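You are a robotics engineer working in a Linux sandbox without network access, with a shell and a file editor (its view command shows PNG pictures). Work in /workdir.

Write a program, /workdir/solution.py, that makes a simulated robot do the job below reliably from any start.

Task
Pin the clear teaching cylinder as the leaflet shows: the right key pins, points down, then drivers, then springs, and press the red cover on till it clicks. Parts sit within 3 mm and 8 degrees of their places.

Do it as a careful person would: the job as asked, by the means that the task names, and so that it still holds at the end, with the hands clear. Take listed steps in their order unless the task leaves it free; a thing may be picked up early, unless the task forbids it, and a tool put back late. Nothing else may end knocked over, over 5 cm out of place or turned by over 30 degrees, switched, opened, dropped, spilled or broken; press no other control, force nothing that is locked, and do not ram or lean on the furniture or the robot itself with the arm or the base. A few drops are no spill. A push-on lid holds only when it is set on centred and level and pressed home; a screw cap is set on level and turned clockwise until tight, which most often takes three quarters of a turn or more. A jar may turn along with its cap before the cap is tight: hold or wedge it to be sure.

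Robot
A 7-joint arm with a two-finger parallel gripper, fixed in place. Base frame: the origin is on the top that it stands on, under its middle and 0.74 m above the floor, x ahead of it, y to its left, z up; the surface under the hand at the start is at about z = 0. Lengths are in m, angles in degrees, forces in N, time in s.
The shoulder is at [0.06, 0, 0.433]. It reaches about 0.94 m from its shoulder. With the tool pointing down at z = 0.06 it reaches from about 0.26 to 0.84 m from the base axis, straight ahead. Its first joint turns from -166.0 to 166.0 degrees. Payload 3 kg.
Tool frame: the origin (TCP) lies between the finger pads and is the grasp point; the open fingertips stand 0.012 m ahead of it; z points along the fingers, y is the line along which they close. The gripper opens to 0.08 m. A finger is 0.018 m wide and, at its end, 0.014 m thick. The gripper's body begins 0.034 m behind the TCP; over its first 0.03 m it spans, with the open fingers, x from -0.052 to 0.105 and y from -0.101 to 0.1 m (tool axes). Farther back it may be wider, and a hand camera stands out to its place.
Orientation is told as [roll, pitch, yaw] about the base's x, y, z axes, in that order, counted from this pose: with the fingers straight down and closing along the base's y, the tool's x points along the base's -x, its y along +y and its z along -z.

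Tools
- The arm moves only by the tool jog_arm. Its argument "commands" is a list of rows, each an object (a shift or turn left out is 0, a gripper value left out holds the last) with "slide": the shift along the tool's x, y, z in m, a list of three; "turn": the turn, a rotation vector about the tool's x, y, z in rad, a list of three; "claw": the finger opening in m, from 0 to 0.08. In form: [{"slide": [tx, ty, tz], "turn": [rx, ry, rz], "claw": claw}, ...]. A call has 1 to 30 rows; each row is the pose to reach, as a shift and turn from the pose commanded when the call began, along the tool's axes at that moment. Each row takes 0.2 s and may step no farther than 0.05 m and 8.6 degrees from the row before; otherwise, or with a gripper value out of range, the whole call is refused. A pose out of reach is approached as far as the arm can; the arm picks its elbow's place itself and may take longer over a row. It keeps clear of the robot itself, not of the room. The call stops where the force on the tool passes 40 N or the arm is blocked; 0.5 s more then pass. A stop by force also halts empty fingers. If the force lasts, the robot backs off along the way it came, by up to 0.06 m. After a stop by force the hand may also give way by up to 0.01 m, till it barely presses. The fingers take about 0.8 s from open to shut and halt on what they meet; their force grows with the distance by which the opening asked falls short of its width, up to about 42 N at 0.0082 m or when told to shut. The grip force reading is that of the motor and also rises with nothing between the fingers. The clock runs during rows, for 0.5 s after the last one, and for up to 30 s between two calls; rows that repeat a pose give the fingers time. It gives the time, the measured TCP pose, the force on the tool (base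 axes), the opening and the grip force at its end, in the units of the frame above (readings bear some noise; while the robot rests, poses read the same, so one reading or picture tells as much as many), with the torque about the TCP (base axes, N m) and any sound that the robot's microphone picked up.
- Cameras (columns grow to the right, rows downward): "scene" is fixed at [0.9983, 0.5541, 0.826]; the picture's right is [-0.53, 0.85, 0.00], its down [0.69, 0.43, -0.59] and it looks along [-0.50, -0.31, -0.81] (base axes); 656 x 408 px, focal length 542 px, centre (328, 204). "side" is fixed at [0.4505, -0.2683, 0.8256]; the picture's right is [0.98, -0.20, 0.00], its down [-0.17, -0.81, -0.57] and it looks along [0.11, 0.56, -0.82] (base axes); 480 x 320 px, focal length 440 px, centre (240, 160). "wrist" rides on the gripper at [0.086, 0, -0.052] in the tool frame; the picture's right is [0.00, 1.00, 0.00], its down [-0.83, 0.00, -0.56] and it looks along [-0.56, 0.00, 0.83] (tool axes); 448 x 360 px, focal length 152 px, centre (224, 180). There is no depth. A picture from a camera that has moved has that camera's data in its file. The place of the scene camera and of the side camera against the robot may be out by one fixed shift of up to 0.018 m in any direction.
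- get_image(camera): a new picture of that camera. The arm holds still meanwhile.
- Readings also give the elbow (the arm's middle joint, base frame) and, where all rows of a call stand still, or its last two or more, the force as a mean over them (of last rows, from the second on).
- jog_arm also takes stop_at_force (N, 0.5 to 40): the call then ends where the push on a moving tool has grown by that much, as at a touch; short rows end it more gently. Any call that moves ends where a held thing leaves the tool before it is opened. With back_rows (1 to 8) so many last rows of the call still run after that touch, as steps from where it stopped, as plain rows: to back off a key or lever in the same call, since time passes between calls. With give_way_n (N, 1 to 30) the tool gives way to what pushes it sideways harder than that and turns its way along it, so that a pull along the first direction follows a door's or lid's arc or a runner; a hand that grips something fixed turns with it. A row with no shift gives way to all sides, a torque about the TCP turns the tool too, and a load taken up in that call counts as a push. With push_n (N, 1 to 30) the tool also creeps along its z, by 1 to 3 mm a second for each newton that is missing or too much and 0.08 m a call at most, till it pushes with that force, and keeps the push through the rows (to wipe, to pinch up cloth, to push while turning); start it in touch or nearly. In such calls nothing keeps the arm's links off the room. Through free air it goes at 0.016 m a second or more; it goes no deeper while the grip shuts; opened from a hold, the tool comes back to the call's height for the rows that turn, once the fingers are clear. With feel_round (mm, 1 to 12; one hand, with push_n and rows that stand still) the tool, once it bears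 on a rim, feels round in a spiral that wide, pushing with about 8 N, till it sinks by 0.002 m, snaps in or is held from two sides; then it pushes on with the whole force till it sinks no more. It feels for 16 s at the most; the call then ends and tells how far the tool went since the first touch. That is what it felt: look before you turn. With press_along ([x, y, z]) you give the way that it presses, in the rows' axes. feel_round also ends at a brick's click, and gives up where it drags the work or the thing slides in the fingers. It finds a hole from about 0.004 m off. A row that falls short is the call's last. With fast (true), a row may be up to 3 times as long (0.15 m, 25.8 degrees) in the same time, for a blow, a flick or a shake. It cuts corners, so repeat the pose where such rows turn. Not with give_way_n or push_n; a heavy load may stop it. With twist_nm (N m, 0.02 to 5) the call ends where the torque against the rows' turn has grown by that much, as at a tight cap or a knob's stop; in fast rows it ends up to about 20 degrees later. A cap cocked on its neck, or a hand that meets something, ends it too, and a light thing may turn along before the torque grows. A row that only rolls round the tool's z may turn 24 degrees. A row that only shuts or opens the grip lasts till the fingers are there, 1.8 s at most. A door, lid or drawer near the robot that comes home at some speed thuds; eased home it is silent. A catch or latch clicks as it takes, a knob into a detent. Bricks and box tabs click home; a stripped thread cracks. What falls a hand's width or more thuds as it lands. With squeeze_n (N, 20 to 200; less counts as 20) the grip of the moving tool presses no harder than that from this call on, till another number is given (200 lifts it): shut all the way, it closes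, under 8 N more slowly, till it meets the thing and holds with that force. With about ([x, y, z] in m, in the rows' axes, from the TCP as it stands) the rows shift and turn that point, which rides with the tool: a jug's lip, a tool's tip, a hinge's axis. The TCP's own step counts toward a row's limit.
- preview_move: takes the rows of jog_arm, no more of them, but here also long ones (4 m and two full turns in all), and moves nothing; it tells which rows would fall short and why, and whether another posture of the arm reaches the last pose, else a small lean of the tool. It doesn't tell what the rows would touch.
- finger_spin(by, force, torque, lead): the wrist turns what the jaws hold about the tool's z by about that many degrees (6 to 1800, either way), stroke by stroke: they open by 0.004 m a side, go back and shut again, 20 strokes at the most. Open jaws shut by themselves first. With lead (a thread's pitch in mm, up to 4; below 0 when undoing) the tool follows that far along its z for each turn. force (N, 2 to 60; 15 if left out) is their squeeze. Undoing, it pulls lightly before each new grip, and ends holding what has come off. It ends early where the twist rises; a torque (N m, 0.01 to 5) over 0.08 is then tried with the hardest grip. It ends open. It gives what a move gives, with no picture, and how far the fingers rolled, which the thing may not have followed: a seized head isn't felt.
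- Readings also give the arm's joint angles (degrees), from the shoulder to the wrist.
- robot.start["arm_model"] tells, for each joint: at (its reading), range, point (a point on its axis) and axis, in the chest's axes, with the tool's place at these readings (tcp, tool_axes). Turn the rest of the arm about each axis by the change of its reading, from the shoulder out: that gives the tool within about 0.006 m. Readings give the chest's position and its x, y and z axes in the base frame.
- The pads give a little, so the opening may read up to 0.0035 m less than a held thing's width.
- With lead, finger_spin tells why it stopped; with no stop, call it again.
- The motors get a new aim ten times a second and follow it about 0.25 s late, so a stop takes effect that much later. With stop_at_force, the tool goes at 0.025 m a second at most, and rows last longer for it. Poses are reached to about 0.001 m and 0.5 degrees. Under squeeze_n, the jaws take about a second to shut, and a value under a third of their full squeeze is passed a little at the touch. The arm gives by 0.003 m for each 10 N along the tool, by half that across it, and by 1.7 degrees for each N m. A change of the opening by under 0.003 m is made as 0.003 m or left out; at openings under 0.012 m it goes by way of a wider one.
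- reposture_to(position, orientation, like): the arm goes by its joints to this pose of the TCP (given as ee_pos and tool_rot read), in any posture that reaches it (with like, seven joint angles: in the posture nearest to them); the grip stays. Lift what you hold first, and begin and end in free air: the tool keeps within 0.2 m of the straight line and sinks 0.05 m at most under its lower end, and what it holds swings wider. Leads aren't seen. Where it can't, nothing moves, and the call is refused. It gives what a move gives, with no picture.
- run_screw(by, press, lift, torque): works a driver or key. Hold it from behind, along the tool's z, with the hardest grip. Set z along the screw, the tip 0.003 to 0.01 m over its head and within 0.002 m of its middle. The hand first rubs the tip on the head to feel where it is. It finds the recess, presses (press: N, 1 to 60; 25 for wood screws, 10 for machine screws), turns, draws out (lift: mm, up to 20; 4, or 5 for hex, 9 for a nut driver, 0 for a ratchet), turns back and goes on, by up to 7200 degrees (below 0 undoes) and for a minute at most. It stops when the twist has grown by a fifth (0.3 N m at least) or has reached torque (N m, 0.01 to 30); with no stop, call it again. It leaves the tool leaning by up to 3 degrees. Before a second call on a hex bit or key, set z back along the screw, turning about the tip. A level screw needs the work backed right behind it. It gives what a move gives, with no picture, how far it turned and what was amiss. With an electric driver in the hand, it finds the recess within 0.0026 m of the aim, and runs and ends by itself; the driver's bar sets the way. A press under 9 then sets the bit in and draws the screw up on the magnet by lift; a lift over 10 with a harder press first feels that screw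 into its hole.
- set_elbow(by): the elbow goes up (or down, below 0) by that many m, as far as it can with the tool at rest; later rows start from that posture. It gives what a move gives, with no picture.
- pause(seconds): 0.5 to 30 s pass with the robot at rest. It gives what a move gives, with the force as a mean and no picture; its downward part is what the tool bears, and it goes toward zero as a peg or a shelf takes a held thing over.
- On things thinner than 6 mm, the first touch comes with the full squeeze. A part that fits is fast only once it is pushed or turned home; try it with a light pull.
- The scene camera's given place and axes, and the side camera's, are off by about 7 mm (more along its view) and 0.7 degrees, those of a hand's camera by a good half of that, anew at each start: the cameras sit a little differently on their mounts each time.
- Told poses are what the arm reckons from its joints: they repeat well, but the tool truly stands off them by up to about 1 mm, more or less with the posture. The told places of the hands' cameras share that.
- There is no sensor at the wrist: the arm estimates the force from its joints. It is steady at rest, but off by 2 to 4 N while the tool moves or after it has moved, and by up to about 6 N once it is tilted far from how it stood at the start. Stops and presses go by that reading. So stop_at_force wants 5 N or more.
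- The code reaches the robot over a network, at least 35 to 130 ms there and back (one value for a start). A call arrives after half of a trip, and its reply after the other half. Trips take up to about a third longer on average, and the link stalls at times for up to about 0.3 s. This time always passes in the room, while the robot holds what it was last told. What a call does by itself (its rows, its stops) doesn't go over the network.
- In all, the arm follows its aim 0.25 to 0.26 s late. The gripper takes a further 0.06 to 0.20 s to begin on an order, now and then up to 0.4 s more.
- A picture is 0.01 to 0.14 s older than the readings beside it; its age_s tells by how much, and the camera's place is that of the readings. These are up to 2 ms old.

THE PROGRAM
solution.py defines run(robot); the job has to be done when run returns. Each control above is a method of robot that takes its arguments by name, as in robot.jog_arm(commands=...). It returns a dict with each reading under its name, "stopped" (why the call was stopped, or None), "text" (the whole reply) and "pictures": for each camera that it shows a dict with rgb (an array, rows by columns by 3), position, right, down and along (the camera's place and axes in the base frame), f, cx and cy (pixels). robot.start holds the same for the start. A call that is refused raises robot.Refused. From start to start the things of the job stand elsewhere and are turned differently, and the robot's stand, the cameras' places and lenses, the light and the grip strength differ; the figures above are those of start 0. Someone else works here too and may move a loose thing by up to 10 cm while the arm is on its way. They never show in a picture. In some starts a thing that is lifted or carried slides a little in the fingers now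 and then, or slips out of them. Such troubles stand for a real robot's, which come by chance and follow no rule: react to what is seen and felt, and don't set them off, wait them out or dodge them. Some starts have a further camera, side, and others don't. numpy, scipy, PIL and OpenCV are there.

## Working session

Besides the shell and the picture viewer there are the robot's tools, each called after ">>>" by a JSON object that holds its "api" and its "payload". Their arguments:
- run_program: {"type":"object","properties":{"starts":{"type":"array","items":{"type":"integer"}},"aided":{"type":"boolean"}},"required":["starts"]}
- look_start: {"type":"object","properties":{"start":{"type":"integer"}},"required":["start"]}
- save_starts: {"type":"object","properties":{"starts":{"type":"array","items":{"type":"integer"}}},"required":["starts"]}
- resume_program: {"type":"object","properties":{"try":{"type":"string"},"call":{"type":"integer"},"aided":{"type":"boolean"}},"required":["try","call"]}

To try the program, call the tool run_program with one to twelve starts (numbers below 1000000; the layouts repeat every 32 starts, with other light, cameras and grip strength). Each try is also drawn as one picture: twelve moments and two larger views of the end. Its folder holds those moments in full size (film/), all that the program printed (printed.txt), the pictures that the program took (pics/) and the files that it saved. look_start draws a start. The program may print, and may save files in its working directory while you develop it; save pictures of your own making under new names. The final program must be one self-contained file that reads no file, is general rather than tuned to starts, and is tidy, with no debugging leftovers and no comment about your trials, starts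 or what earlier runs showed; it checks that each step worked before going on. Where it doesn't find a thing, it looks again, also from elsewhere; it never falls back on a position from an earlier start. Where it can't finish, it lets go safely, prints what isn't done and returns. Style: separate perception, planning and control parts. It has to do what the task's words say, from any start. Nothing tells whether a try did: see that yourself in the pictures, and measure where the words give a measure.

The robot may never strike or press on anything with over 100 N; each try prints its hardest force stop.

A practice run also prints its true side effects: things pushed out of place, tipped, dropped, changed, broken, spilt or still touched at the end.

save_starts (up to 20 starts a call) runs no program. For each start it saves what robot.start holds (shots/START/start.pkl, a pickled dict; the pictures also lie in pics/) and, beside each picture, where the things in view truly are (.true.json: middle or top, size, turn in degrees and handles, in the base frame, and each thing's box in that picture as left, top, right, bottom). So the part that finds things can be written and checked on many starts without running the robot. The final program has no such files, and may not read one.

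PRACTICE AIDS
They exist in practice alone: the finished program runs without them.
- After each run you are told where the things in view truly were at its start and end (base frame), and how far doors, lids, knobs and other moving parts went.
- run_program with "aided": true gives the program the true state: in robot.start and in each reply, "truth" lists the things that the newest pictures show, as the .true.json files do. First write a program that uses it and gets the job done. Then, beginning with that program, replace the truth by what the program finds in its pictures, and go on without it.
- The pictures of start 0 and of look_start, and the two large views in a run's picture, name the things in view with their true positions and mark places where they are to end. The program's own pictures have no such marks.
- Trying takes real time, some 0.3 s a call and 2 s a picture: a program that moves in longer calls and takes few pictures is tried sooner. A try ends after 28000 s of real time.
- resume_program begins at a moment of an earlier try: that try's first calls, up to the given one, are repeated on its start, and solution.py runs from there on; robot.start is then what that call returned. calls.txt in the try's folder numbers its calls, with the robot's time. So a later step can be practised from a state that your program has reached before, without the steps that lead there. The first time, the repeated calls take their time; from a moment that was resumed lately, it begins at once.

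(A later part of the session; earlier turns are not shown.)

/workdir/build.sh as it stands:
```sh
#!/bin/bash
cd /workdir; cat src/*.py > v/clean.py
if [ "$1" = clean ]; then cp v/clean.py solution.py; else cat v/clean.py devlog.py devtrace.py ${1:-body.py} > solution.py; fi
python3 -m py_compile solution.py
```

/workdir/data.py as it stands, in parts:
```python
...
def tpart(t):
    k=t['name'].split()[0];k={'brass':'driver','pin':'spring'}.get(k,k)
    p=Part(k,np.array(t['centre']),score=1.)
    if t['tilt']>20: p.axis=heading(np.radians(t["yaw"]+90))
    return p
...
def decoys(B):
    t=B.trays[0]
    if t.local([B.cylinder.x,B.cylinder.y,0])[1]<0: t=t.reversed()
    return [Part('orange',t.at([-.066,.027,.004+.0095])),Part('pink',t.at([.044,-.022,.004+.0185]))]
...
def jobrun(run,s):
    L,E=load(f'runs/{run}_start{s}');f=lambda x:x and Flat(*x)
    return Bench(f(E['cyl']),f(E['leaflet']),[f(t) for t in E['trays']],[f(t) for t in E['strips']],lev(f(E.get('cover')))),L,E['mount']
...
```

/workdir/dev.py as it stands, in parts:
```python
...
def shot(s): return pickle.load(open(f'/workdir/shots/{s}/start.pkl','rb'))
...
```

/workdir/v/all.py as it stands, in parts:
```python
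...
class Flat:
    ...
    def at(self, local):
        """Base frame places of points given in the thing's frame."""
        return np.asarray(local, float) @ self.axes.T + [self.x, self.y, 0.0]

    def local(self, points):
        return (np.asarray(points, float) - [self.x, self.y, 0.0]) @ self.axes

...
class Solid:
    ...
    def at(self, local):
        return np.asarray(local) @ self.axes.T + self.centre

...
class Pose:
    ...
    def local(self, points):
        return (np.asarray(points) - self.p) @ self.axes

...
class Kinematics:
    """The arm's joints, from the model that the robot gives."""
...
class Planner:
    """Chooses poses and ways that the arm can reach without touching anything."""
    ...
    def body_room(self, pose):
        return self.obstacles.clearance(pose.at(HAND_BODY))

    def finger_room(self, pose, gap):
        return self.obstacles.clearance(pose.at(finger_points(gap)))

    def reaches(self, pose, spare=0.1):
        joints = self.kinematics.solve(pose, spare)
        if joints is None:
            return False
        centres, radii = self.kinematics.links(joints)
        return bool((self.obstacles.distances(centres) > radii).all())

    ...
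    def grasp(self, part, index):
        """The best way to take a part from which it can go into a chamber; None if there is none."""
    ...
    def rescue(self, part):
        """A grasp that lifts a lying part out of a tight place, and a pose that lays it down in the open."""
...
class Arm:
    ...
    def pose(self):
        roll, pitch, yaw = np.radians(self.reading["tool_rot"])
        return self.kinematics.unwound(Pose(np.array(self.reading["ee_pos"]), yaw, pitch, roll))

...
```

```bash
cd /workdir && cat src/p_arm.py devlog.py devtrace.py; cat t47.py; cat t39.py; cat rep.py; cat data.py
```

```text
# =============================================================================
# Control
# =============================================================================

class Arm:
    """Moves the tool by absolute poses and takes pictures."""

    def __init__(self, robot):
        self.robot, self.reading = robot, robot.start
        self.kinematics = Kinematics(robot.start)
        self.mount = np.zeros(6)
        self.has_clicked = False

    @property
    def pose(self):
        roll, pitch, yaw = np.radians(self.reading["tool_rot"])
        return self.kinematics.unwound(Pose(np.array(self.reading["ee_pos"]), yaw, pitch, roll))

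    @property
    def gap(self):
        return self.reading["finger_gap"]

    def follow(self, poses, claw=None, **options):
        """Go through poses, one in each row.  False if the arm was stopped."""
        start = self.pose
        rows = [{"slide": start.local(pose.p).tolist(),
                 "turn": Rotation.from_matrix(start.axes.T @ pose.axes).as_rotvec().tolist(),
                 **({} if claw is None else {"claw": claw})} for pose in poses]
        self.reading = self.robot.jog_arm(commands=rows, **options)
        self.has_clicked |= bool(re.search(r"heard:.*(snap|click)", self.reading["text"]))
        return not self.reading["stopped"]

    def move(self, *goals, step=0.04, **options):
        """Go from pose to pose in straight lines.  False if the arm didn't get there."""
        poses = [self.pose]
        for goal in goals:
            poses += poses[-1].towards(goal, step, np.radians(7.5)) + [goal]
        del poses[0]
        while poses:
            turned = np.cumsum([0] + [abs(b.yaw - a.yaw) + abs(b.pitch - a.pitch) for a, b in zip(poses, poses[1:30])])
            count = np.searchsorted(turned, np.radians(100))
            if not self.follow(poses[:count], **options) or np.linalg.norm(self.pose.p - poses[count - 1].p) > 0.006:
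                return False
            del poses[:count]
            if poses:
                self.raise_elbow()
        return True

    def raise_elbow(self):
        """Turning the hand swings the elbow out, toward the wall at times; this puts it back."""
        if abs(self.kinematics.swivel(np.radians(self.reading["joint angles"]))) > np.radians(18):
            self.reading = self.robot.set_elbow(by=0.15)

    def lower(self, goal, force=5, step=0.0015):
        """Go straight down to a pose, gently.  False if the tool met something before."""
        return self.move(goal.at_height(self.pose.p[2] - 0.0005), goal, step=step, stop_at_force=force)

    def bear_down(self, poses, push, **options):
        """Go through poses while pushing straight down."""
        return self.follow(poses, push_n=push, press_along=(self.pose.axes.T @ -UP).tolist(), **options)

    def feel_round(self, width, push):
        self.bear_down([self.pose] * 3, push, feel_round=width)

    def grip(self, claw, **options):
        self.follow([self.pose], claw, **options)

    def shoot(self):
        """A picture from the hand, with the pose and the opening that go with it."""
        return self.robot.get_image(camera="wrist")["pictures"]["wrist"], self.pose, self.gap

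    def look(self):
        return hand_view(*self.shoot(), self.mount)

    def look_from_room(self):
        """New views from the fixed cameras."""
        cameras = [name for name in ("scene", "side") if name in self.robot.start["pictures"]]
        return [View(self.robot.get_image(camera=name)["pictures"][name]) for name in cameras]




# ---- dev only ----
import pickle,re
LOG=[]
class Spy:
    def __init__(s,r):
        s._r=r; s.start=r.start; s.Refused=r.Refused; s.last=r.start; s.truth=r.start.get('truth'); s.tag=''; s.n=0
        s.f=open('spy.txt','w'); s.hard=''
    def __getattr__(s,n):
        f=getattr(s._r,n)
        def call(**kw):
            s.n+=1
            r=f(**kw)
            if r.get('truth') is not None: s.truth=r['truth']
            if n=='get_image':
                p=dict(r['pictures'][kw['camera']]); p.update(cam=kw['camera'],truth=r.get('truth'),tag=s.tag,call=s.n,**{k:s.last.get(k) for k in('ee_pos','tool_rot','finger_gap','time','joint angles')})
                LOG.append(p); print(s.n,'img',len(LOG)-1,s.tag,file=s.f,flush=True)
            elif 'ee_pos' in r:
                s.last=r
                x=[l for l in r['text'].split('\n') if not re.match('time|ee_pos|tool_rot|force|ft_t|finger_gap|gripper_f|joint|elbow|chest|mean f|hardest|stops so',l)]
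                h=' '.join(l for l in r['text'].split('\n') if re.match('hardest|stops so',l))
                if h!=s.hard: x.append('HARD '+h); s.hard=h
                print(s.n,n[:3],s.tag,r['time'],r['ee_pos'],r['tool_rot'],r['force'],r['finger_gap'],r['joint angles'],{k:v for k,v in kw.items() if k not in('commands','press_along')} or '',*[l[:90] for l in x],file=s.f,flush=True)
            return r
        return call
def save_log(extra=None):
    for p in LOG:
        if not isinstance(p['rgb'],bytes): p['rgb']=cv2.imencode('.png',p['rgb'])[1].tobytes()
    pickle.dump((LOG,extra),open('log.pkl','wb'))


import functools,traceback
OUT=open('out.txt','w');EX={}
def fmt(x):
    if isinstance(x,Part): return '%s%s(%s %.2f)'%(x.kind,'' if x.stands else '_%.0f'%np.degrees(np.arctan2(x.axis[1],x.axis[0])),' '.join('%.1f'%v for v in x.centre*1e3),x.score)
    if isinstance(x,Option): return 'opt[%s %s g%.0f]'%(fmt(x.part),fmt(x.pose),x.gap*1e3)
    if isinstance(x,Pose): return 'P(%s|%.0f %.0f %.0f)'%(' '.join('%.1f'%v for v in x.p*1e3),*np.degrees([x.yaw,x.pitch,x.roll]))
    if isinstance(x,Flat): return 'F(%.1f %.1f %.1f)'%(x.x*1e3,x.y*1e3,np.degrees(x.yaw))
    if isinstance(x,Solid): return 'S(%s|%s)'%(' '.join('%.1f'%v for v in x.centre*1e3),' '.join('%.1f'%v for v in Rotation.from_matrix(x.axes).as_euler('xyz',degrees=True)))
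    if isinstance(x,(list,tuple)): return '['+' '.join(map(fmt,x))+']' if len(x)<4 and not any(isinstance(y,dict) for y in x) else '[%d]'%len(x)
    if isinstance(x,(View,Bench)): return ''
    if isinstance(x,float): return '%.4f'%x
    return str(x)[:60]
def say(*a): print(*a,file=OUT,flush=True)
DEPTH=[];QUIET=('release',)
def trace(cls,name,spy,quiet=False):
    f=getattr(cls,name)
    @functools.wraps(f)
    def g(self,*a,**k):
        DEPTH.append(name);spy.tag='/'.join(DEPTH);n=spy.n
        try: r=f(self,*a,**k)
        finally: DEPTH.pop();spy.tag='/'.join(DEPTH)
        if not(quiet and (r or name in QUIET or DEPTH[-1:]==['lower'])): say(' '*len(DEPTH)+name,'#%d-%d'%(n,spy.n),*map(fmt,a[:0 if name in('bear_down','see_held_cover') else 9]),'->',fmt(r),*EXTRA.get(name,lambda *_:())(self,spy,a,r))
        return r
    setattr(cls,name,g)
def near_truth(spy,p):
    T=spy.truth or []
    if not T: return None
    return min(T,key=lambda t:np.linalg.norm(np.array(t['centre'])-p))
def x_app(j,spy,a,r):
    t=r and near_truth(spy,r.part.centre)
    return ('err',((r.part.centre-t['centre'])@r.pose.axes*1e3).round(1),t['name'][:6]) if t else ()
def x_sur(j,spy,a,r):
    b=j.bench;f=lambda p:p and (f(p.flat) if isinstance(p,Solid) else (p.x,p.y,p.yaw))
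    EX.update(mount=j.arm.mount,cyl=f(b.cylinder),leaflet=f(b.leaflet),trays=[f(t) for t in b.trays],strips=[f(t) for t in b.strips]);EX.setdefault('cover',f(b.cover))
    return [fmt(b.cylinder),fmt(b.cover),len(b.trays),len(b.strips),*map(fmt,b.parts)]
def x_cyl(j,spy,a,r):
    T=[t for t in spy.truth or [] if t['centre'][2]>.135 and j.arm.gap<.016]
    return [fmt(j.bench.cylinder),*['inhand %s tilt %s'%((j.arm.pose.local(t['centre'])*1e3).round(1),t['tilt']) for t in T]]
def x_in(j,spy,a,r): return ['%.2f'%SEEN[-1]]
SEEN=[0]
def shows_in_chamber(view,part,f=shows_in_chamber):
    SEEN.append(view.sample(view.evidence(part.kind),part.head+np.r_[0.002*CIRCLE[::4],0.004*CIRCLE[::2]]).mean());return f(view,part)
def x_arm(arm,spy,a,r): return [fmt(arm.pose),arm.reading['force'],re.sub('stopped in row .*?: |the force on the tool changed.*|; the comm.*','',str(arm.reading['stopped']))[:70]]
def tcover(spy):
    T=[t for t in spy.truth or [] if 'cover' in t['name']]
    return ['true %s yaw %s tilt %s z %s'%(t['centre'],t['yaw'],t['tilt'],t['foot_top_z']) for t in T]
def x_cov(j,spy,a,r): return [fmt(j.bench.cover)]+tcover(spy)
def x_held(j,spy,a,r):
    s=j.arm.pose.carrying(r);c=j.bench.cylinder
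    return ['same'*(r is a[0]),'on cyl',fmt(Solid(c.local(s.centre),c.axes.T@s.axes)),fmt(s)]+tcover(spy)
EXTRA=dict(is_in=x_in,approach_cover=x_cov,find_cover=x_cov,drag_cover=x_cov,see_held_cover=x_held,centre_on=x_arm,bear_down=x_arm,approach=x_app,survey=x_sur,check_cylinder=x_cyl,feel_round=x_arm,lower=x_arm,move=x_arm)
def setup(robot):
    spy=Spy(robot)
    for n,f in list(vars(Job).items()):
        if callable(f) and n not in('__init__','planner','holds','work','candidates'): trace(Job,n,spy,n in('travel','rise','choose','lift','release'))
    trace(Arm,'bear_down',spy);trace(Arm,'lower',spy,True);trace(Arm,'move',spy,True)
    return spy
def dev_run(robot,main):
    spy=setup(robot)
    try: main(spy)
    except Exception: say(traceback.format_exc());print(traceback.format_exc()[-600:])
    finally: save_log(EX)
from data import *
import time
B,L,m=jobrun('012',1);K=Kinematics(shot(1));T=[p for p in L if p['truth'] and 189<p['call']<225];P={}
for p in T:
    for t in p['truth']:
        if t['centre'][2]<.04 and 'cover' not in t['name']: P[t['name'],round(t['centre'][0],2),round(t['centre'][1],2)]=tpart(t)
B.parts=list(P.values())+decoys(B);part=[p for p in B.parts if not p.stands][0];print(part)
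t0=time.time();r=Planner(K,B,part).rescue(part);print(r,time.time()-t0)
# random drops
rng=np.random.default_rng(0);from collections import Counter;N=Counter();bad=[]
for s in (1,10,13,16,21,38):
    B,V,W=survey(s);K=Kinematics(shot(s));base=[p for p in B.parts if rng.random()<.6]+decoys(B);B.parts=base;O=obstacles_on(B)
    for k in range(25):
        p=B.resting(Part('driver',B.cylinder.at([rng.uniform(-.2,.2),rng.uniform(-.17,.1),0]),heading(rng.uniform(0,6.3))))
        if O.distances(p.solid.at(p.corners())+.0005*UP).min()<0: continue
        B.parts=base+[p];Pl=Planner(K,B,p);r='direct' if Pl.grasp(p,2) else 'rescue' if Pl.rescue(p) else 'none';N[r]+=1
        if r=='none': bad.append((s,(B.cylinder.local(p.centre)*1e3).round().tolist(),round(np.degrees(np.arctan2(*(p.axis@B.cylinder.axes)[1::-1])))))
print(N,bad)
from data import *
import time
for s in C:
    B,V,W=survey(s);K=Kinematics(shot(s));B.parts=decoys(B);P=Planner(K,B,B.cover);t0=time.time();g=P.cover_grasp(B.cover);d=P.cover_drag(B.cover,g)
    print(s,'%.1f'%(time.time()-t0),g and (np.degrees(g.pose.pitch).round(),(B.cover.local(g.pose.p)[0]*1e3).round(),round(g.cost,1)),d and (np.degrees([d[0].pitch,d[1].pitch,d[0].yaw-K.bearing(d[0].p)]).round(),B.cover.local(d[0].at(lowest_corner(d[0]))).round(3),(d[1].p-d[0].p).round(3)))
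import sys,re,glob
# compact report of a run: rep.py 012 [start]
for d in sorted(glob.glob(f'runs/{sys.argv[1]}_start'+(sys.argv[2] if sys.argv[2:] else '*'))):
    o=open(d+'/out.txt').read().split('\n');sp=open(d+'/spy.txt').read().split('\n')
    c=lambda r:sum(bool(re.search(r,l)) for l in o)
    print(d[5:],'fill',c(r'^fill'),'feel',c('bear_down'),'survey',c(r'^ *survey'),'appNone',c('approach .*-> None'),'pickNone',c('pick .*-> None'),'insF',c('insert .*-> False'),'isinF',c('is_in .*-> False'),'travelF',c('travel .*-> False'),'moveF',c(' move .*-> False'),'elbow',sum(' set ' in l[:9] for l in sp),'heard',[(l.split()[0],re.findall(r'heard: (\w+)',l)[0]) for l in sp if 'heard' in l],'hard',re.findall(r'(\d+), the hardest at (\d+)',''.join(sp))[-1:],'left',[l.split()[0] for l in sp if re.search('slid|slip|left the|leaves',l)],[l for l in o if 'Error' in l or 'GaveUp:' in l])
from dev import *
def tpose(p): r,pi,y=np.radians(p['tool_rot']);return Pose(np.array(p['ee_pos']),y,pi,r)
def hv(p,m): return hand_view(p,tpose(p),p['finger_gap'],m)
C=pickle.load(open('v/cals.pkl','rb'));F=pickle.load(open('v/fix.pkl','rb'))
C2=pickle.load(open('v/cals2.pkl','rb')) if os.path.exists('v/cals2.pkl') else {}
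def tpart(t):
    k=t['name'].split()[0];k={'brass':'driver','pin':'spring'}.get(k,k)
    p=Part(k,np.array(t['centre']),score=1.)
    if t['tilt']>20: p.axis=heading(np.radians(t["yaw"]+90))
    return p
def tparts(T): return [tpart(t) for t in T if 'cover' not in t['name']]
def lev(p): return p and Solid(p.at([0,0,.008]),p.axes)
def survey(s):
    d,m,c=C[s];f=F[s];L,_=load(d)
    B=Bench(Flat(*c),Flat(*f['leaflet']),[Flat(*t) for t in f['trays']],[Flat(*t) for t in f['strips']],lev(Flat(*f['cover'])),tparts(truth(s)))
    W=[p for p in L if p['cam']=='wrist']
    V=[hv(p,m) for p in W]
    return B,V,W
def decoys(B):
    t=B.trays[0]
    if t.local([B.cylinder.x,B.cylinder.y,0])[1]<0: t=t.reversed()
    return [Part('orange',t.at([-.066,.027,.004+.0095])),Part('pink',t.at([.044,-.022,.004+.0185]))]
def full(s,run='011'):
    L,E=load(f'runs/{run}_start{s}')
    B=Bench(Flat(*E['cyl']),Flat(*E['leaflet']),[Flat(*t) for t in E['trays']],[Flat(*t) for t in E['strips']],None,tparts(truth(s)))
    m,c=C2[s,run];B.cylinder=Flat(*c)
    return B,[p for p in L if p['cam']=='wrist'],m
def jobrun(run,s):
    L,E=load(f'runs/{run}_start{s}');f=lambda x:x and Flat(*x)
    return Bench(f(E['cyl']),f(E['leaflet']),[f(t) for t in E['trays']],[f(t) for t in E['strips']],lev(f(E.get('cover')))),L,E['mount']
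def calls(L,a,b): return [p for p in L if a<p['call']<=b and p['cam']=='wrist']
def draw(v,parts,half=45,at=None):
    im=np.clip(v.rgb,0,255).astype(np.uint8);k=4;im=cv2.resize(im,None,fx=k,fy=k,interpolation=cv2.INTER_CUBIC)
    for p,c in zip(parts,((255,0,255),(0,255,0),(0,255,255))):
        pts=p.solid.at(p.corners()) if isinstance(p,Part) else p.at(COVER_CORNERS)
        cv2.polylines(im,[cv2.convexHull(((v.project(pts)+.5)*k).round().astype(np.int32))],True,c)
    x,y=(v.project(parts[0].centre if at is None else at)*k).astype(int);h=half*k
    im=cv2.copyMakeBorder(im,h,h,h,h,cv2.BORDER_CONSTANT);return im[max(y,0):y+2*h,max(x,0):x+2*h]
```

```bash
cd /workdir && cat src/b_view.py src/c_cyl.py
```

```text
# =============================================================================
# Perception
# =============================================================================

def read_pixels(image, pixels):
    """An image's values at fractional pixels; zero outside it."""
    pixels = np.atleast_2d(np.clip(pixels, -10, 1e4)).astype(np.float32)
    rows = pixels.reshape(-1, *pixels.shape[-2:])
    values = cv2.remap(image, rows[..., 0], rows[..., 1], cv2.INTER_LINEAR)
    return values.reshape(pixels.shape[:-1] + image.shape[2:])


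class View:
    """A picture with its camera.  `mount` corrects the told place and axes."""

    def __init__(self, picture, mount=None, hidden=None):
        self.rgb = np.ascontiguousarray(picture["rgb"], dtype=np.float32)
        u, _, vt = np.linalg.svd(np.array([picture[k] for k in ("right", "down", "along")]).T)
        self.told = np.array(picture["position"], float), u @ vt
        self.f = picture["f"]
        self.centre = np.array([picture["cx"], picture["cy"]]) - 0.5
        self.free = np.ones(self.rgb.shape[:2], np.float32)
        if hidden is not None:
            self.free[hidden] = 0.0
        self.set_mount(np.zeros(6) if mount is None else mount)

    def set_mount(self, mount):
        origin, axes = self.told
        self.origin = origin + axes @ mount[:3]
        self.axes = axes @ Rotation.from_rotvec(mount[3:]).as_matrix()

    def project(self, points):
        local = (np.asarray(points) - self.origin) @ self.axes
        return local[..., :2] / np.maximum(local[..., 2:], 1e-4) * self.f + self.centre

    def rays(self, pixels):
        xy = (np.asarray(pixels, float) - self.centre) / self.f
        return np.concatenate([xy, np.ones_like(xy[..., :1])], -1) @ self.axes.T

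    def on_level(self, pixels, z):
        rays = self.rays(pixels)
        return self.origin + rays * (z - self.origin[2]) / np.minimum(rays[..., 2:], -1e-3)

    def scale(self, point):
        """Pixels for each metre at a point."""
        return self.f / max((point - self.origin) @ self.axes[:, 2], 1e-3)

    def sample(self, image, points):
        """The values of a picture-sized array where the points appear; zero outside."""
        return read_pixels(image, self.project(points))

    def sees(self, points):
        return self.sample(self.free, points) > 0.99

    def hide(self, points):
        """Mask the part of the picture that a convex thing with these corners takes up."""
        depths = (points - self.origin) @ self.axes[:, 2] - 0.01
        cuts = [a + (b - a) * da / (da - db)
                for (a, da), (b, db) in itertools.combinations(zip(points, depths), 2) if da * db < 0]
        corners = np.array(list(points[depths > 0]) + cuts)
        if len(corners) > 2:
            cv2.fillConvexPoly(self.free, cv2.convexHull(np.round(self.project(corners)).astype(np.int32)), 0.0)

    @property
    def white(self):
        return self.rgb.min(2)

    @property
    def grey(self):
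        return self.rgb.mean(2)

    @property
    def brass(self):
        return self.rgb @ np.array([0.7, 0.3, -1.0], np.float32)

    @cached_property
    def tint(self):
        """Colour as a plane vector: its direction is the hue, its length the saturation."""
        tint = self.rgb @ np.float32([[1, 0], [-0.5, 0.866], [-0.5, -0.866]])
        grey = self.grey
        levels, sample = grey[self.free > 0][::5], tint[self.free > 0][::5]
        bands = np.array_split(np.argsort(levels), 6)[:5]
        for channel in (0, 1):  # most things are grey: take off the cast that they have at each brightness
            tint[..., channel] -= np.interp(grey, [np.median(levels[band]) for band in bands],
                                            [np.median(sample[band, channel]) for band in bands])
        return tint / (self.rgb.max(2, keepdims=True) + 10)

    @cached_property
    def wire(self):
        """High where thin dark and bright lines lie close together, as in a spring."""
        tone, disc = np.log(self.grey + 10), cv2.getStructuringElement(cv2.MORPH_ELLIPSE, (5, 5))
        lines = cv2.morphologyEx(tone, cv2.MORPH_CLOSE, disc) - cv2.morphologyEx(tone, cv2.MORPH_OPEN, disc)
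        grain = np.median(lines[self.free > 0])
        return np.tanh(np.maximum(blur(lines, 0.6) - grain, 0) / (0.06 + 2.5 * grain))

    def evidence(self, kind):
        """From 0 to 1, how much each pixel looks like a part of that kind."""
        if kind == "spring":
            return self.wire
        along, across = np.moveaxis(self.tint @ turn("z", np.radians(HUE[kind]))[:2, :2], 2, 0)
        return np.tanh(np.maximum(along - 0.7 * np.abs(across), 0) / 0.3).astype(np.float32)


def blur(image, sigma):
    return cv2.GaussianBlur(image, (0, 0), sigma)


class Chart:
    """A square patch of a level plane, on which pictures are laid out as seen from above."""

    def __init__(self, centre, half, cell):
        self.cell = cell
        self.corner = np.asarray(centre[:2]) - half
        steps = np.arange(int(2 * half / cell) + 1) * cell
        self.x, self.y = np.meshgrid(self.corner[0] + steps, self.corner[1] + steps)

    def points(self, z):
        return np.stack([self.x, self.y, np.full_like(self.x, z)], -1)

    def lay_out(self, view, image, z):
        return view.sample(image, self.points(z))

    def read(self, chart, points):
        cells = (points[:, :2] - self.corner) / self.cell
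        return ndimage.map_coordinates(chart, cells.T[::-1], order=1)

    def mean_over(self, chart, local, yaw):
        """At each cell, the chart's mean over a pattern of points turned by yaw."""
        cells = np.round((local @ turn("z", yaw).T)[:, :2] / self.cell).astype(int)
        reach = np.abs(cells).max()
        kernel = np.zeros((2 * reach + 1, 2 * reach + 1), np.float32)
        np.add.at(kernel, (cells[:, 1] + reach, cells[:, 0] + reach), 1.0 / len(cells))
        return cv2.filter2D(chart, -1, kernel, borderType=cv2.BORDER_CONSTANT)

    def best_places(self, score_at, yaws, count, apart):
        """The best (score, place) pairs, no two of them nearer than `apart`."""
        best = np.full(self.x.shape, -np.inf, np.float32)
        best_yaw = np.zeros_like(best)
        for yaw in yaws:
            score = score_at(yaw)
            best_yaw[score > best] = yaw
            best = np.maximum(best, score)
        places = []
        for _ in range(count):
            i = np.unravel_index(best.argmax(), best.shape)
            places.append((float(best[i]), Flat(self.x[i], self.y[i], float(best_yaw[i]))))
            best[np.hypot(self.x - self.x[i], self.y - self.y[i]) < apart] = -np.inf
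        return places


def rectangle_rim(size, spacing, corner=0.002):
    """Points along a rectangle's sides, and the outward normals there."""
    points, normals = [], []
    for axis, sign in itertools.product((0, 1), (-1, 1)):
        reach = size[1 - axis] / 2 - corner
        for along in np.linspace(-reach, reach, max(3, int(2 * reach / spacing))):
            point, normal = np.zeros(3), np.zeros(3)
            point[axis], point[1 - axis], normal[axis] = sign * size[axis] / 2, along, sign
            points.append(point)
            normals.append(normal)
    return np.array(points), np.array(normals)


def ridge_offsets(profiles, step, width, reach):
    """Offset and strength of the brightest line that crosses each profile."""
    sigma = width / step
    return peak_offsets(-ndimage.gaussian_filter1d(profiles, sigma, axis=1, order=2) * sigma ** 2,
                        step, reach)


def peak_offsets(response, step, reach):
    """Offset from the middle and height of each row's peak; no height if it has none."""
    middle, span = response.shape[1] // 2, int(round(reach / step))
    index = response[:, middle - span:middle + span + 1].argmax(1) + middle - span
    before, peak, after = (response[np.arange(len(index)), index + k] for k in (-1, 0, 1))
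    fine = np.clip(0.5 * (before - after) / np.minimum(before - 2 * peak + after, -1e-6), -1, 1)
    return (index - middle + fine) * step, np.where((peak >= before) & (peak >= after), peak, 0.0)


@dataclass
class Marks:
    """Pixels at which the lines of a model were found, with the lines' normals."""
    local: np.ndarray
    pixels: np.ndarray
    normals: np.ndarray

    @staticmethod
    def found(view, local, points, normals, tangents, offsets, good):
        along = view.project(points + 1e-4 * tangents) - view.project(points)
        across = unit(np.stack([along[:, 1], -along[:, 0]], 1) + 1e-12)
        pixels = view.project(points + offsets[:, None] * normals)
        return Marks(local[good], pixels[good], across[good])

    def misses(self, view, points):
        return ((view.project(points) - self.pixels) * self.normals).sum(1)


def robust_fit(residuals, start, scale=0.3):
    return least_squares(residuals, start, loss="cauchy", f_scale=scale, x_scale=1e-3, max_nfev=60).x


def hand_view(picture, pose, gap, mount):
    """A view from the hand camera, placed by the tool's pose, with the palm and the fingers masked."""
    def seated(origin, axes):
        return dict(picture, position=origin, right=axes[:, 0], down=axes[:, 1], along=axes[:, 2])

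    bare = View(seated(CAMERA_PLACE, CAMERA_AXES), mount)
    hidden = np.zeros(bare.free.shape, np.uint8)
    hidden[int(bare.project([0.022, 0.0, -0.032])[1]):] = 1
    for side in (-1, 1):
        for part in (FINGER[:, 2] > -0.0091, FINGER[:, 2] < -0.0089):
            corners = bare.project((FINGER[part] + [0, gap / 2, 0]) * [1, side, 1])
            cv2.fillConvexPoly(hidden, cv2.convexHull(np.round(corners).astype(np.int32)), 1)
    margin = 5 if mount.any() else 15
    return View(seated(pose.at(CAMERA_PLACE), pose.axes @ CAMERA_AXES), mount,
                cv2.dilate(hidden, np.ones((margin, margin), np.uint8)) > 0)


# ---- The cylinder -----------------------------------------------------------

def top_pattern():
    """Points and normals of the white outline and the brass rings, and which are brass."""
    points, normals = rectangle_rim(OUTLINE, 0.0025)
    angles = np.radians(np.r_[np.linspace(28, 152, 12), np.linspace(208, 332, 12)])
    radial = np.array([heading(a) for a in angles])
    rings = np.concatenate([chamber(k, 0.0) + RING_RADIUS * radial for k in range(5)])
    is_ring = np.arange(len(points) + len(rings)) >= len(points)
    return np.r_[points, rings] + TOP_Z * UP, np.r_[normals, np.tile(radial, (5, 1))], is_ring


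TOP_POINTS, TOP_NORMALS, IS_RING = top_pattern()


def search_cylinder(view, centre, half, count=1):
    """Likely places of the cylinder in a patch, each with a score of about 0 to 1."""
    chart = Chart(centre, half, 0.0015)
    lines = []
    for image, full in ((view.white, 20.0), (view.brass, 8.0)):
        laid = chart.lay_out(view, image, TOP_Z)
        ridges = np.clip((blur(laid, 0.6) - blur(laid, 2.0)) / full, -1, 1)
        lines.append(ridges * (chart.lay_out(view, view.free, TOP_Z) > 0.99))
    rings = TOP_POINTS[IS_RING]
    sides = [TOP_POINTS[~IS_RING & (sign * TOP_POINTS[:, 1] > 0)] for sign in (-1, 1)]

    def score_at(yaw):
        terms = [chart.mean_over(lines[0], side, yaw) for side in sides]
        terms.append(chart.mean_over(lines[1], rings, yaw))
        return np.cbrt(np.prod(np.maximum(terms, 0), 0))

    places = chart.best_places(score_at, np.radians(np.arange(0, 180, 2.0)), count, 0.06)
    return [(score, bow_first(view, place)) for score, place in places]


def bow_first(view, place):
    """Of the two ways round, the one that has the key's bow where it is seen."""
    angles = np.linspace(0, np.pi, 15)
    arc = np.stack([np.cos(angles), 0 * angles, np.sin(angles)], 1)
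    bow = np.concatenate([BOW_CENTRE + share * BOW_RADIUS * arc for share in (0.5, 0.7, 0.9)])
    brass = view.brass - np.median(view.brass)
    return max((place, place.reversed()), key=lambda p: np.median(view.sample(brass, p.at(bow))))


def mark_top(view, points, normals, reach):
    """Find the outline and the rings near the given points of the cylinder's top."""
    step = 0.00025
    across = np.arange(-reach - 0.003, reach + 0.003 + step / 2, step)
    lines = points[:, None] + across[None, :, None] * normals[:, None]
    profiles = np.where(IS_RING[:, None], view.sample(view.brass, lines), view.sample(view.white, lines))
    offsets, strength = ridge_offsets(profiles, step, 0.0008, reach)
    seen = view.sees(lines).all(1)
    good = seen & (strength > np.where(IS_RING, 3.0, 6.0))
    return Marks.found(view, TOP_POINTS, points, normals, np.cross(normals, UP), offsets, good), seen


def fit_cylinder(view, guess, reach=0.012, free_height=False):
    """The cylinder's place near a guess, with the marks that show it; None if it isn't there."""
    lines = [np.clip((image - blur(image, 2.5)) / full, -1, 1)
             for image, full in ((view.white, 20.0), (view.brass, 10.0))]
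    steps = np.arange(-reach, reach + 1e-6, 0.001)
    lifts = np.arange(-0.012, 0.0121, 0.002) if free_height else [0.0]
    shifts = np.array(list(itertools.product(steps, steps, [0.0])))
    best = -np.inf, None
    for lift, swing in itertools.product(lifts, np.radians([-4, -2, 0, 2, 4])):
        points = replace(guess, yaw=guess.yaw + swing).at(TOP_POINTS[::3] + lift * UP) + shifts[:, None]
        ring = IS_RING[::3]
        score = view.sample(lines[0], points[:, ~ring]).sum(1) + view.sample(lines[1], points[:, ring]).sum(1)
        if score.max() > best[0]:
            dx, dy, _ = shifts[score.argmax()]
            best = score.max(), np.array([guess.x + dx, guess.y + dy, guess.yaw + swing, lift])

    def misses(x):
        lift_penalty = 0.0 if free_height else x[3] / 0.002
        return np.r_[marks.misses(view, Flat(*x[:3]).at(marks.local + x[3] * UP)), lift_penalty]

    x = best[1]
    for search in (0.002, 0.001):
        place = Flat(*x[:3])
        marks, seen = mark_top(view, place.at(TOP_POINTS + x[3] * UP), TOP_NORMALS @ place.axes.T, search)
        if len(marks.local) < 50:
            return None
        x = robust_fit(misses, x)
    if (np.abs(misses(x)) < 0.5).sum() < max(45, 0.45 * seen.sum()):
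        return None
    return Flat(*x[:3]), marks


def calibrate_mount(views, all_marks, guess):
    """The hand camera's true seat on its mount, and the cylinder's place, from several views."""
    def misses(x):
        terms = []
        for view, marks in zip(views, all_marks):
            view.set_mount(x[3:])
            terms.append(marks.misses(view, Flat(*x[:3]).at(marks.local)))
        return np.concatenate(terms)

    x = np.r_[guess.x, guess.y, guess.yaw, np.zeros(6)]
    for scale in (10.0, 2.0, 0.5, 0.3, 0.3):
        weights = 1 / np.hypot(1, misses(x) / scale)
        x = least_squares(lambda x: np.r_[weights * misses(x), x[3:] / 0.005], x, x_scale=1e-3).x
    return x[3:], Flat(*x[:3]), float(np.median(np.abs(misses(x))))


def calibrate(shots, guess):
    """The mount and the cylinder's place from pictures of the hand camera; None if they don't agree."""
    mount = np.zeros(6)
    for first in (True, False, False):
        views = [hand_view(*shot, mount) for shot in (shots[:4] if first else shots)]
        fits = [fit_cylinder(view, guess, 0.016 if first else 0.004, first) for view in views]
        seen = [(view, fit[1]) for view, fit in zip(views, fits) if fit]
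        if len(seen) < (2 if first else 3):
            return None
        mount, guess, miss = calibrate_mount(*zip(*seen), guess)
    return (mount, guess) if miss < 0.35 else None
```

```bash
cd /workdir && cat src/d_fix.py src/e_cover.py src/f_parts.py
```

```text
# ---- The leaflet, the tray and the strips -------------------------------------

def on_leaflet(flat_points):
    """From (across, up from the middle) on the sheet to the leaflet's frame."""
    rise = flat_points[:, 1] + LEAFLET_SIZE[1] / 2
    return np.stack([flat_points[:, 0], rise * np.sin(LEAFLET_LEAN), rise * np.cos(LEAFLET_LEAN)], 1)


def find_leaflet(views, centre):
    """The place of the leaflet's lower edge: a pale sheet that faces the work."""
    rim, normals = rectangle_rim(LEAFLET_SIZE, 0.02, 0.02)
    papers = [cv2.morphologyEx(v.rgb[..., :2].mean(2), cv2.MORPH_CLOSE, np.ones((3, 3))) for v in views]

    def scores(places, band):
        cos, sin = np.cos(places[:, 2:]), np.sin(places[:, 2:])
        ends = []
        for local in (on_leaflet(rim - band * normals), on_leaflet(rim + band * normals)):
            ends.append(np.stack([places[:, :1] + cos * local[:, 0] - sin * local[:, 1],
                                  places[:, 1:2] + sin * local[:, 0] + cos * local[:, 1],
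                                  local[:, 2] + 0 * cos], -1))
        total = 0.0
        for view, paper in zip(views, papers):
            inside, outside = (view.sample(paper, end) for end in ends)
            contrast = np.clip((inside - outside) / (inside + 1) / 0.2, -1, 1)
            total = total + (contrast * view.sees(ends[0]) * view.sees(ends[1])).mean(1)
        return total

    steps = np.arange(-0.42, 0.421, 0.02)
    places = grid(steps, steps, np.radians(np.arange(0, 360, 6.0)))
    away = np.sum(places[:, :2] * np.c_[-np.sin(places[:, 2]), np.cos(places[:, 2])], 1)
    places = places[(away > 0.07) & (np.hypot(places[:, 0], places[:, 1]) < 0.42)] + [*centre[:2], 0]
    for band, keep in ((0.02, 12), (0.01, 4), (0.005, 1)):
        score = np.concatenate([scores(chunk, band) for chunk in np.array_split(places, len(places) // 5000 + 1)])
        best = places[np.argsort(-score)[:keep]]
        near = np.linspace(-band, band, 7)
        places = (best[:, None] + grid(near, near, near * 4)).reshape(-1, 3)
    return Flat(*best[0])


def leaflet_corners(place, margin=0.0):
    signs = np.array([(-1, -1), (1, -1), (1, 1), (-1, 1)])
    return place.at(on_leaflet(signs * (LEAFLET_SIZE / 2 + margin)))


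def mosaic(views, chart, z):
    """The views' weighted median on a level plane, in which all that stands on it fades."""
    points = chart.points(z)
    colours = np.array([view.sample(view.rgb, points) for view in views])
    weights = np.array([view.sees(points) * unit(points - view.origin)[..., 2] ** 4 for view in views])
    order = np.argsort(colours.mean(3), 0)
    shares = np.cumsum(np.take_along_axis(weights, order, 0), 0)
    middle = np.take_along_axis(order, (shares < shares[-1] / 2).sum(0)[None], 0)
    return np.take_along_axis(colours, middle[..., None], 0)[0], shares[-1] > 1e-3


def find_boards(chart, contrast, size, count):
    """(score, place) of the rectangles in which a chart is higher than on each of their sides."""
    rim, normals = rectangle_rim(size, 0.004, 0.006)
    sides = [(normals == normal).all(1) for normal in np.unique(normals, axis=0)]
    smooth = blur(contrast, 0.7)

    def score_at(yaw):
        steps = [chart.mean_over(smooth, (rim - 0.004 * normals)[side], yaw)
                 - chart.mean_over(smooth, (rim + 0.004 * normals)[side], yaw) for side in sides]
        return np.prod(np.maximum(steps, 0), 0) ** 0.25

    def blurriness(x):
        inside, outside = (chart.read(smooth, Flat(x[0], x[1], 10 * x[2]).at(rim + band * normals))
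                           for band in (-0.002, 0.002))
        return -np.mean(inside - outside)

    boards = []
    for score, place in chart.best_places(score_at, np.radians(np.arange(0, 180, 3.0)), count, 0.07):
        start = np.array([place.x, place.y, place.yaw / 10])
        x = minimize(blurriness, start, method="Nelder-Mead",
                     options={"initial_simplex": start + 0.002 * np.eye(4, 3), "xatol": 1e-4}).x
        boards.append((score, Flat(x[0], x[1], 10 * x[2])))
    return boards


def find_holders(views, cylinder):
    """The places of the dark tray and of the pale strips, as far as they are seen."""
    chart = Chart([cylinder.x, cylinder.y], 0.42, 0.003)
    rgb, seen = mosaic(views, chart, BOARD_Z)
    grey = rgb.mean(2) + 5
    tone = np.log(grey / np.median(grey[seen])) * seen
    off_plate = (np.abs(cylinder.local(chart.points(0))[..., :2] - [PLATE_X, 0]) > PLATE_SIZE / 2).any(2)
    trays = find_boards(chart, np.clip(-tone / 0.3, -1, 1) * off_plate, TRAY_SIZE, 1)
    strips = find_boards(chart, np.clip(tone / 0.4, -1, 1), STRIP_SIZE, 2)
    return [place for score, place in trays if score > 0.3], [place for score, place in strips if score > 0.3]


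# ---- The cover ----------------------------------------------------------------

# By about how much the cover may be off a guess: along its axes, then about them.
ON_TABLE = np.array([0.010, 0.010, 0.001, 0.01, 0.01, 0.10])
IN_HAND = np.array([0.004, 0.0003, 0.002, 0.005, 0.03, 0.005])
ANYHOW = np.array([0.010, 0.010, 0.005, 0.15, 0.05, 0.10])


def redness(rgb, full):
    """From 0 for the picture's usual colour to 1 where red stands out by the share `full`."""
    share = (rgb[..., 0] - rgb[..., 1]) / (rgb[..., 0] + rgb[..., 1] + 10)
    return np.clip((share - np.median(share[rgb[..., 0] > 0])) / full, 0, 1)


def search_cover(views, centre, half, height):
    """Roughly, the cover in a patch, if its middle is at about that height; None if it isn't there."""
    chart = Chart(centre, half, 0.003)
    red = redness(mosaic(views, chart, height + COVER_SIZE[2] / 2)[0], 0.25)
    score, place = find_boards(chart, red, COVER_SIZE[:2], 1)[0]
    return Solid(place.at(height * UP), place.axes) if score > 0.3 else None


def outline(view, solid, corners, spacing):
    """Points of a convex thing (its own frame) on its outline in a view, and the normals there."""
    pixels = view.project(solid.at(corners))
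    hull = cv2.convexHull(pixels.astype(np.float32), returnPoints=False)[:, 0]
    sides = pixels[np.roll(hull, -1)] - pixels[hull]
    ends = np.r_[0, np.cumsum(np.linalg.norm(sides, axis=1))]
    along = np.interp(np.linspace(0, ends[-1], int(np.clip(ends[-1] / spacing, 24, 300)), endpoint=False),
                      ends, np.arange(len(ends)))
    side, share = along.astype(int), (along % 1)[:, None]
    return (corners[hull[side]] * (1 - share) + corners[np.roll(hull, -1)[side]] * share,
            unit(sides[side, ::-1] * [1, -1] + 1e-12))


def mark_outline(view, image, solid, corners, reach):
    """Find where an image falls off across a thing's outline; also how many points were in sight."""
    step = 0.25
    local, normals = outline(view, solid, corners, 2.0)
    pixels = view.project(solid.at(local))
    lines = pixels[:, None] + np.arange(-reach - 2, reach + 2.1, step)[None, :, None] * normals[:, None]
    falls = -ndimage.gaussian_filter1d(read_pixels(image, lines), 0.7 / step, axis=1, order=1) / step
    offsets, strength = peak_offsets(falls, step, reach)
    seen = (read_pixels(view.free, lines) > 0.99).all(1)
    good = seen & (strength > 4.0)
    return Marks(local[good], (pixels + offsets[:, None] * normals)[good], normals[good]), seen.sum()


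def fit_cover(views, guess, leeway):
    """The cover near a guess, which may be off by about `leeway` along and about its axes."""
    def misses(x):
        solid = guess.changed(x * leeway)
        return np.concatenate([m.misses(view, solid.at(m.local)) for view, (m, _) in zip(views, found)])

    coarse = [100 * redness(view.rgb, 0.14) for view in views]
    fine = [view.rgb[..., 0] - view.rgb[..., 1:].mean(2) for view in views]
    x = np.zeros(6)
    for reds, reach, scale in ((coarse, 14, 4.0), (coarse, 6, 1.5), (fine, 2, 0.6), (fine, 1.5, 0.3)):
        found = [mark_outline(view, red, guess.changed(x * leeway), COVER_CORNERS, reach)
                 for view, red in zip(views, reds)]
        if sum(len(marks.local) for marks, _ in found) < 25:
            return None
        for _ in range(3):
            weights = 1 / np.hypot(1, misses(x) / scale)
            x = least_squares(lambda x: np.r_[weights * misses(x), x], x).x
    agreed = (np.abs(misses(x)) < 0.8).sum() / sum(seen for _, seen in found)
    return guess.changed(x * leeway) if agreed > 0.7 else None


def refit_cover(view, guess):
    """The cover where it has been put down or has fallen."""
    is_on_table = guess.centre[2] < COVER_SIZE[2] / 2 + 0.002
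    return (is_on_table and fit_cover([view], guess, ON_TABLE)) or fit_cover([view], guess, ANYHOW)


# ---- Pins and springs -----------------------------------------------------------

def hide_fixtures(view, bench):
    """Mask the cylinder, the leaflet and the cover, through and past which no part is seen."""
    cylinder = bench.cylinder
    view.hide(cylinder.at(grid((-0.063, 0.063), (-0.014, 0.014), (0.05, TOP_Z + 0.001))))
    for centre, disc, offset in (
            (BARREL_CENTRE, CIRCLE[::3, ::-1] * (BARREL_RADIUS + 0.003), [BARREL_LENGTH / 2, 0, 0]),
            (BOW_CENTRE, CIRCLE[::3, [0, 2, 1]] * (BOW_RADIUS + 0.004), [0, 0.005, 0])):
        view.hide(cylinder.at(centre + np.r_[disc + offset, disc - offset]))
    if bench.leaflet:
        view.hide(leaflet_corners(bench.leaflet, 0.01))
    if bench.cover:
        view.hide(bench.cover.at(COVER_CORNERS * [1.04, 1.15, 1.2]))
    return view


def weighted_quantile(values, weights, share):
    order = np.argsort(values, 0)
    sums = np.cumsum(np.take_along_axis(weights, order, 0), 0)
    index = np.take_along_axis(order, (sums < share * sums[-1]).sum(0)[None], 0)
    return np.take_along_axis(values, index, 0)[0] * (sums[-1] > 0)


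def search_spots(views, images, chart, heights, floor, count):
    """Places at which the images show a patch of a part's size from most sides."""
    scores = []
    for points in map(chart.points, heights):
        weights = np.array([view.sees(points) / ((points - view.origin) ** 2).sum(2) ** 2 for view in views])
        agreed = weighted_quantile(np.array([v.sample(i, points) for v, i in zip(views, images)]), weights, 0.35)
        scores.append(chart.mean_over(agreed, np.r_[0.002 * CIRCLE, 0.0045 * CIRCLE], 0.0)
                      - chart.mean_over(agreed, 0.016 * CIRCLE, 0.0))
    spots = chart.best_places(lambda yaw: np.max(scores, 0), [0.0], count, 0.014)
    return [place.at([0, 0, 0.012]) for score, place in spots if score > floor]


def nearest_views(views, point, count):
    seeing = [view for view in views if view.sees(point + 0.005 * np.r_[CIRCLE[::6], [UP]]).all()]
    return sorted(seeing, key=lambda view: np.linalg.norm(view.origin - point))[:count]


def colour_at(views, points):
    """The hue in degrees and the saturation of the strongest colour at some points, glare left out."""
    tints = np.concatenate([view.sample(view.tint, points) for view in views])
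    brightness = np.concatenate([view.sample(view.rgb, points).max(1) * view.sees(points) for view in views])
    weights = (tints ** 2).sum(1) * np.where(brightness < 240, brightness, brightness / 50)
    x, y = (weighted_quantile(column, weights, 0.5) for column in tints.T)
    return np.degrees(np.arctan2(y, x)), np.hypot(x, y)


def matches(view, image, part, shifts):
    """For each shift of a part, by how much an image is higher inside its outline than round it."""
    sunk = BOARD_Z - SOCKET_Z if part.stands and abs(part.foot[2] - SOCKET_Z) < 0.002 else 0.0
    local, normals = outline(view, part.solid, part.corners(sunk), 2.5)
    pixels = view.project(part.solid.at(local) + shifts[:, None])
    band = max(1.0, 0.0013 * view.scale(part.centre))
    depths = np.array([-2.6, -1.4, -0.6, 0.6, 1.4, 2.6])[:, None, None, None] * band
    values = read_pixels(image, pixels + depths * normals)
    seen = read_pixels(view.free, pixels + 0.6 * band * normals) > 0.99
    return ((values[:3].mean(0) - values[3:].mean(0)) * seen).sum(1) / np.maximum(seen.sum(1), len(local) / 2)


class PartFitter:
    """Fits a part of one kind to some views."""

    def __init__(self, views, kind):
        self.views, self.images = views, [view.evidence(kind) for view in views]

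    def best_shift(self, part, shifts):
        weights = np.array([view.scale(part.centre) for view in self.views])
        scores = [matches(view, image, part, shifts) for view, image in zip(self.views, self.images)]
        scores = weights @ scores / weights.sum()
        return replace(part.moved(shifts[scores.argmax()]), score=float(scores.max()))

    def slide(self, parts, reach, step):
        """The best fit among the given parts, each shifted on its level."""
        steps = np.arange(-reach, reach + step / 2, step)
        return max((self.best_shift(part, grid(steps, steps, [0.0])) for part in parts), key=lambda fit: fit.score)

    def refine(self, part, reach):
        """The best fit near a part that is known to stand, or to lie."""
        for step, swing in ((0.001, 8.0), (0.0004, 3.0), (0.00015, 1.5)):
            swings = [0.0] if part.stands else np.radians([-swing, 0.0, swing])
            part = self.slide([replace(part, axis=turn("z", a) @ part.axis) for a in swings], reach, step)
            reach = 1.5 * step
        return part

    def settle(self, kind, spot, bench, reach=0.008):
        """The best fit near a spot, standing or lying any way round."""
        fits = []
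        for axes in ([UP], CIRCLE[:12] if kind in ("driver", "spring") else CIRCLE):
            part = self.slide([bench.resting(Part(kind, spot, axis)) for axis in axes], reach, 0.002)
            fits.append(self.refine(bench.resting(part), 0.002))
        return max(fits, key=lambda fit: fit.score * (1.1 if fit.stands else 1.0))


def colour_of(views, part):
    return colour_at(views, part.head - np.linspace(0.001, 0.012, 5)[:, None] * part.axis)


def nearest_kind(hue):
    return min(HUE, key=lambda kind: abs(wrap(HUE[kind] - hue, 360)))


def fit_pin(views, spot, bench):
    """The coloured pin or the driver at a spot; None if there is none."""
    kind = nearest_kind(colour_at(views, spot + np.linspace(-0.004, 0.026, 9)[:, None] * UP)[0])
    for _ in range(2):
        part = PartFitter(views, kind).settle(kind, spot, bench)
        hue, saturation = colour_of(views, part)
        kind, spot = nearest_kind(hue), part.centre
        if kind == part.kind:
            break
    if part.score < 0.2 or saturation < 0.22:
        return None
    if kind in ("yellow", "driver"):  # alike in hue, but the key pin is brighter and longer
        fitter = PartFitter(views, kind)
        pin, driver = (fitter.refine(bench.resting(replace(part, kind=k)), 0.003) for k in ("yellow", "driver"))
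        yellowness = hue + 50 * saturation + 100 * (pin.score / driver.score - 1)
        part = replace(pin if yellowness > 72 else driver, yellowness=yellowness)
    return part


def fit_spring(views, spot, bench):
    part = PartFitter(views, "spring").settle("spring", spot, bench)
    if any(place.covers(part.centre, size) for place, size in bench.dark_boards):
        part.score /= 2  # the figures printed there look like wire, too
    return part if part.score > 0.2 and colour_of(views, part)[1] < 0.3 else None


def find_parts(views, bench, centre, half):
    """The pins and springs that some views show in a patch of the table."""
    chart, parts = Chart(centre, half, 0.002), []
    colours, wires = [np.linalg.norm(view.tint, axis=2) for view in views], [view.wire for view in views]
    for fit, spots in ((fit_pin, search_spots(views, colours, chart, (0.011, 0.021, 0.031), 0.06, 30)),
                       (fit_spring, search_spots(views, wires, chart, (0.011, 0.019), 0.12, 40))):
        for spot in spots:
            near = nearest_views(views, spot, 6)
            if len(near) >= min(2, len(views)) and not any(part.covers(spot) for part in parts):
                part = fit(near, spot, bench)
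                if part and not any(other.covers(part.centre) for other in parts):
                    parts.append(part)
    return parts


def refit_part(views, part, bench):
    """A part's exact place from near views, the last of them the nearest; None if it isn't there."""
    fitter, nearest = PartFitter(views, part.kind), PartFitter(views[-1:], part.kind)
    fit, other = fitter.refine(part, 0.005), fitter.settle(part.kind, part.centre, bench)
    if len(views) > 1 and other.score > 1.15 * fit.score:
        fit = other
    near_fit = nearest.refine(fit, 0.003)
    if near_fit.score < (0.35 if part.kind == "spring" else 0.12):
        return None
    is_better = part.kind == "spring" or np.linalg.norm(near_fit.centre - fit.centre) > 0.0025
    return replace(near_fit if is_better else fit, score=max(part.score, near_fit.score))


def shows_in_chamber(view, part):
    """Whether a part's upper end is seen through the cylinder's clear wall."""
    face = part.head + np.r_[0.002 * CIRCLE[::4], 0.004 * CIRCLE[::2]]
    return view.sample(view.evidence(part.kind), face).mean() > (0.55 if part.kind == "spring" else 0.35)
```

```bash
cd /workdir && sed -i 's/B\.cover\.local/B.cover.flat.local/g' t39.py && ./build.sh && cat dev.py | head -30 && cat > t48.py <<'EOF'
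from data import *
import time
B,L,m=jobrun('012',1);K=Kinematics(shot(1));T=[p for p in L if p['truth'] and 189<p['call']<225];P={}
for p in T:
    for t in p['truth']:
        if t['centre'][2]<.04 and 'cover' not in t['name']: P[t['name'],round(t['centre'][0],2),round(t['centre'][1],2)]=tpart(t)
B.parts=list(P.values())+decoys(B);part=[p for p in B.parts if not p.stands][0];print(part)
c=B.cylinder
print('local',c.local(part.centre),part.axis@c.axes)
for s in B.strips+B.trays: print(c.local(s.at([0,0,0])),np.degrees(s.yaw-c.yaw))
for p in B.parts: print(p.kind,(c.local(p.centre)*1e3).round())
Pl=Planner(K,B,part)
orig=Pl.best
def best(options):
    for o in sorted(options,key=lambda o:-min(Pl.finger_room(o.pose,o.gap),Pl.body_room(o.pose)))[:12]:
        print(np.degrees([o.pose.yaw-c.yaw,o.pose.pitch]).round(),o.gap,o.width,round(Pl.finger_room(o.pose,o.gap)*1e3,1),round(Pl.body_room(o.pose)*1e3,1),Pl.reaches(o.pose))
    r=orig(options);print('best',r);return r
Pl.best=best
Pl.grasp=lambda *a:Planner.grasp(Planner(K,B,part),*a)
print(Pl.rescue(part))
EOF
python3 t48.py
```

```text
import glob,os,pickle,json,sys,types
src=''.join(open(f).read() for f in sorted(glob.glob('/workdir/src/*.py')))
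exec(compile(src,'/workdir/v/all.py','exec'))
open('/workdir/v/all.py','w').write(src)
from mont import mont
np.set_printoptions(precision=4,suppress=True,linewidth=160)
STARTS=[s for s in sorted(map(int,os.listdir('/workdir/shots'))) if os.path.exists(f'/workdir/shots/{s}/start.pkl')]
def shot(s): return pickle.load(open(f'/workdir/shots/{s}/start.pkl','rb'))
def truth(s):
    T={}
    for f in glob.glob(f'/workdir/shots/{s}/pics/*.true.json'):
        for t in json.load(open(f))['things']: T[(t['name'],tuple(t['centre']))]=t
    return list(T.values())
def load(run):
    d=glob.glob(f'/workdir/runs/{run:03d}_*')[0] if isinstance(run,int) else run
    L,extra=pickle.load(open(d+'/log.pkl','rb'))
    for p in L: p['rgb']=cv2.imdecode(np.frombuffer(p['rgb'],np.uint8),1)
    return L,extra
Part(kind='driver', centre=array([ 0.413, -0.223,  0.007]), axis=array([0.4067, 0.9135, 0.    ]), score=1.0, yellowness=0.0)
local [-0.1509 -0.0093  0.007 ] [0.4035 0.915  0.    ]
[-0.2029 -0.0738  0.    ] 74.73199445891456
[ 0.1586 -0.1288  0.    ] 91.56312607191296
[-0.0123 -0.1366  0.    ] 180.19914813372736
spring [  50. -227.   12.]
spring [ 160. -171.   16.]
spring [ 159. -129.   16.]
driver [-151.   -9.    7.]
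spring [157. -87.  16.]
driver [-181.    8.   15.]
spring [170.  54.  12.]
orange [ -78. -110.   13.]
pink [  32. -158.   22.]
[156.  30.] 0.032 0.022 2.0 9.1 False
[156.  30.] 0.027 0.022 2.0 9.1 False
[156.  30.] 0.032 0.022 2.0 6.8 False
[156.  30.] 0.027 0.022 2.0 6.8 False
[171.  30.] 0.03723598775598299 0.022 2.0 10.3 False
[171.  30.] 0.032235987755982985 0.022 2.0 10.3 False
[171.  30.] 0.03723598775598299 0.022 2.0 10.3 False
[171.  30.] 0.032235987755982985 0.022 2.0 10.3 False
[-24. -30.] 0.032 0.022 2.0 4.6 False
[-24. -30.] 0.027 0.022 2.0 4.6 False
[-24. -30.] 0.032 0.022 2.0 4.3 False
[-24. -30.] 0.027 0.022 2.0 4.3 False
best None
None
```

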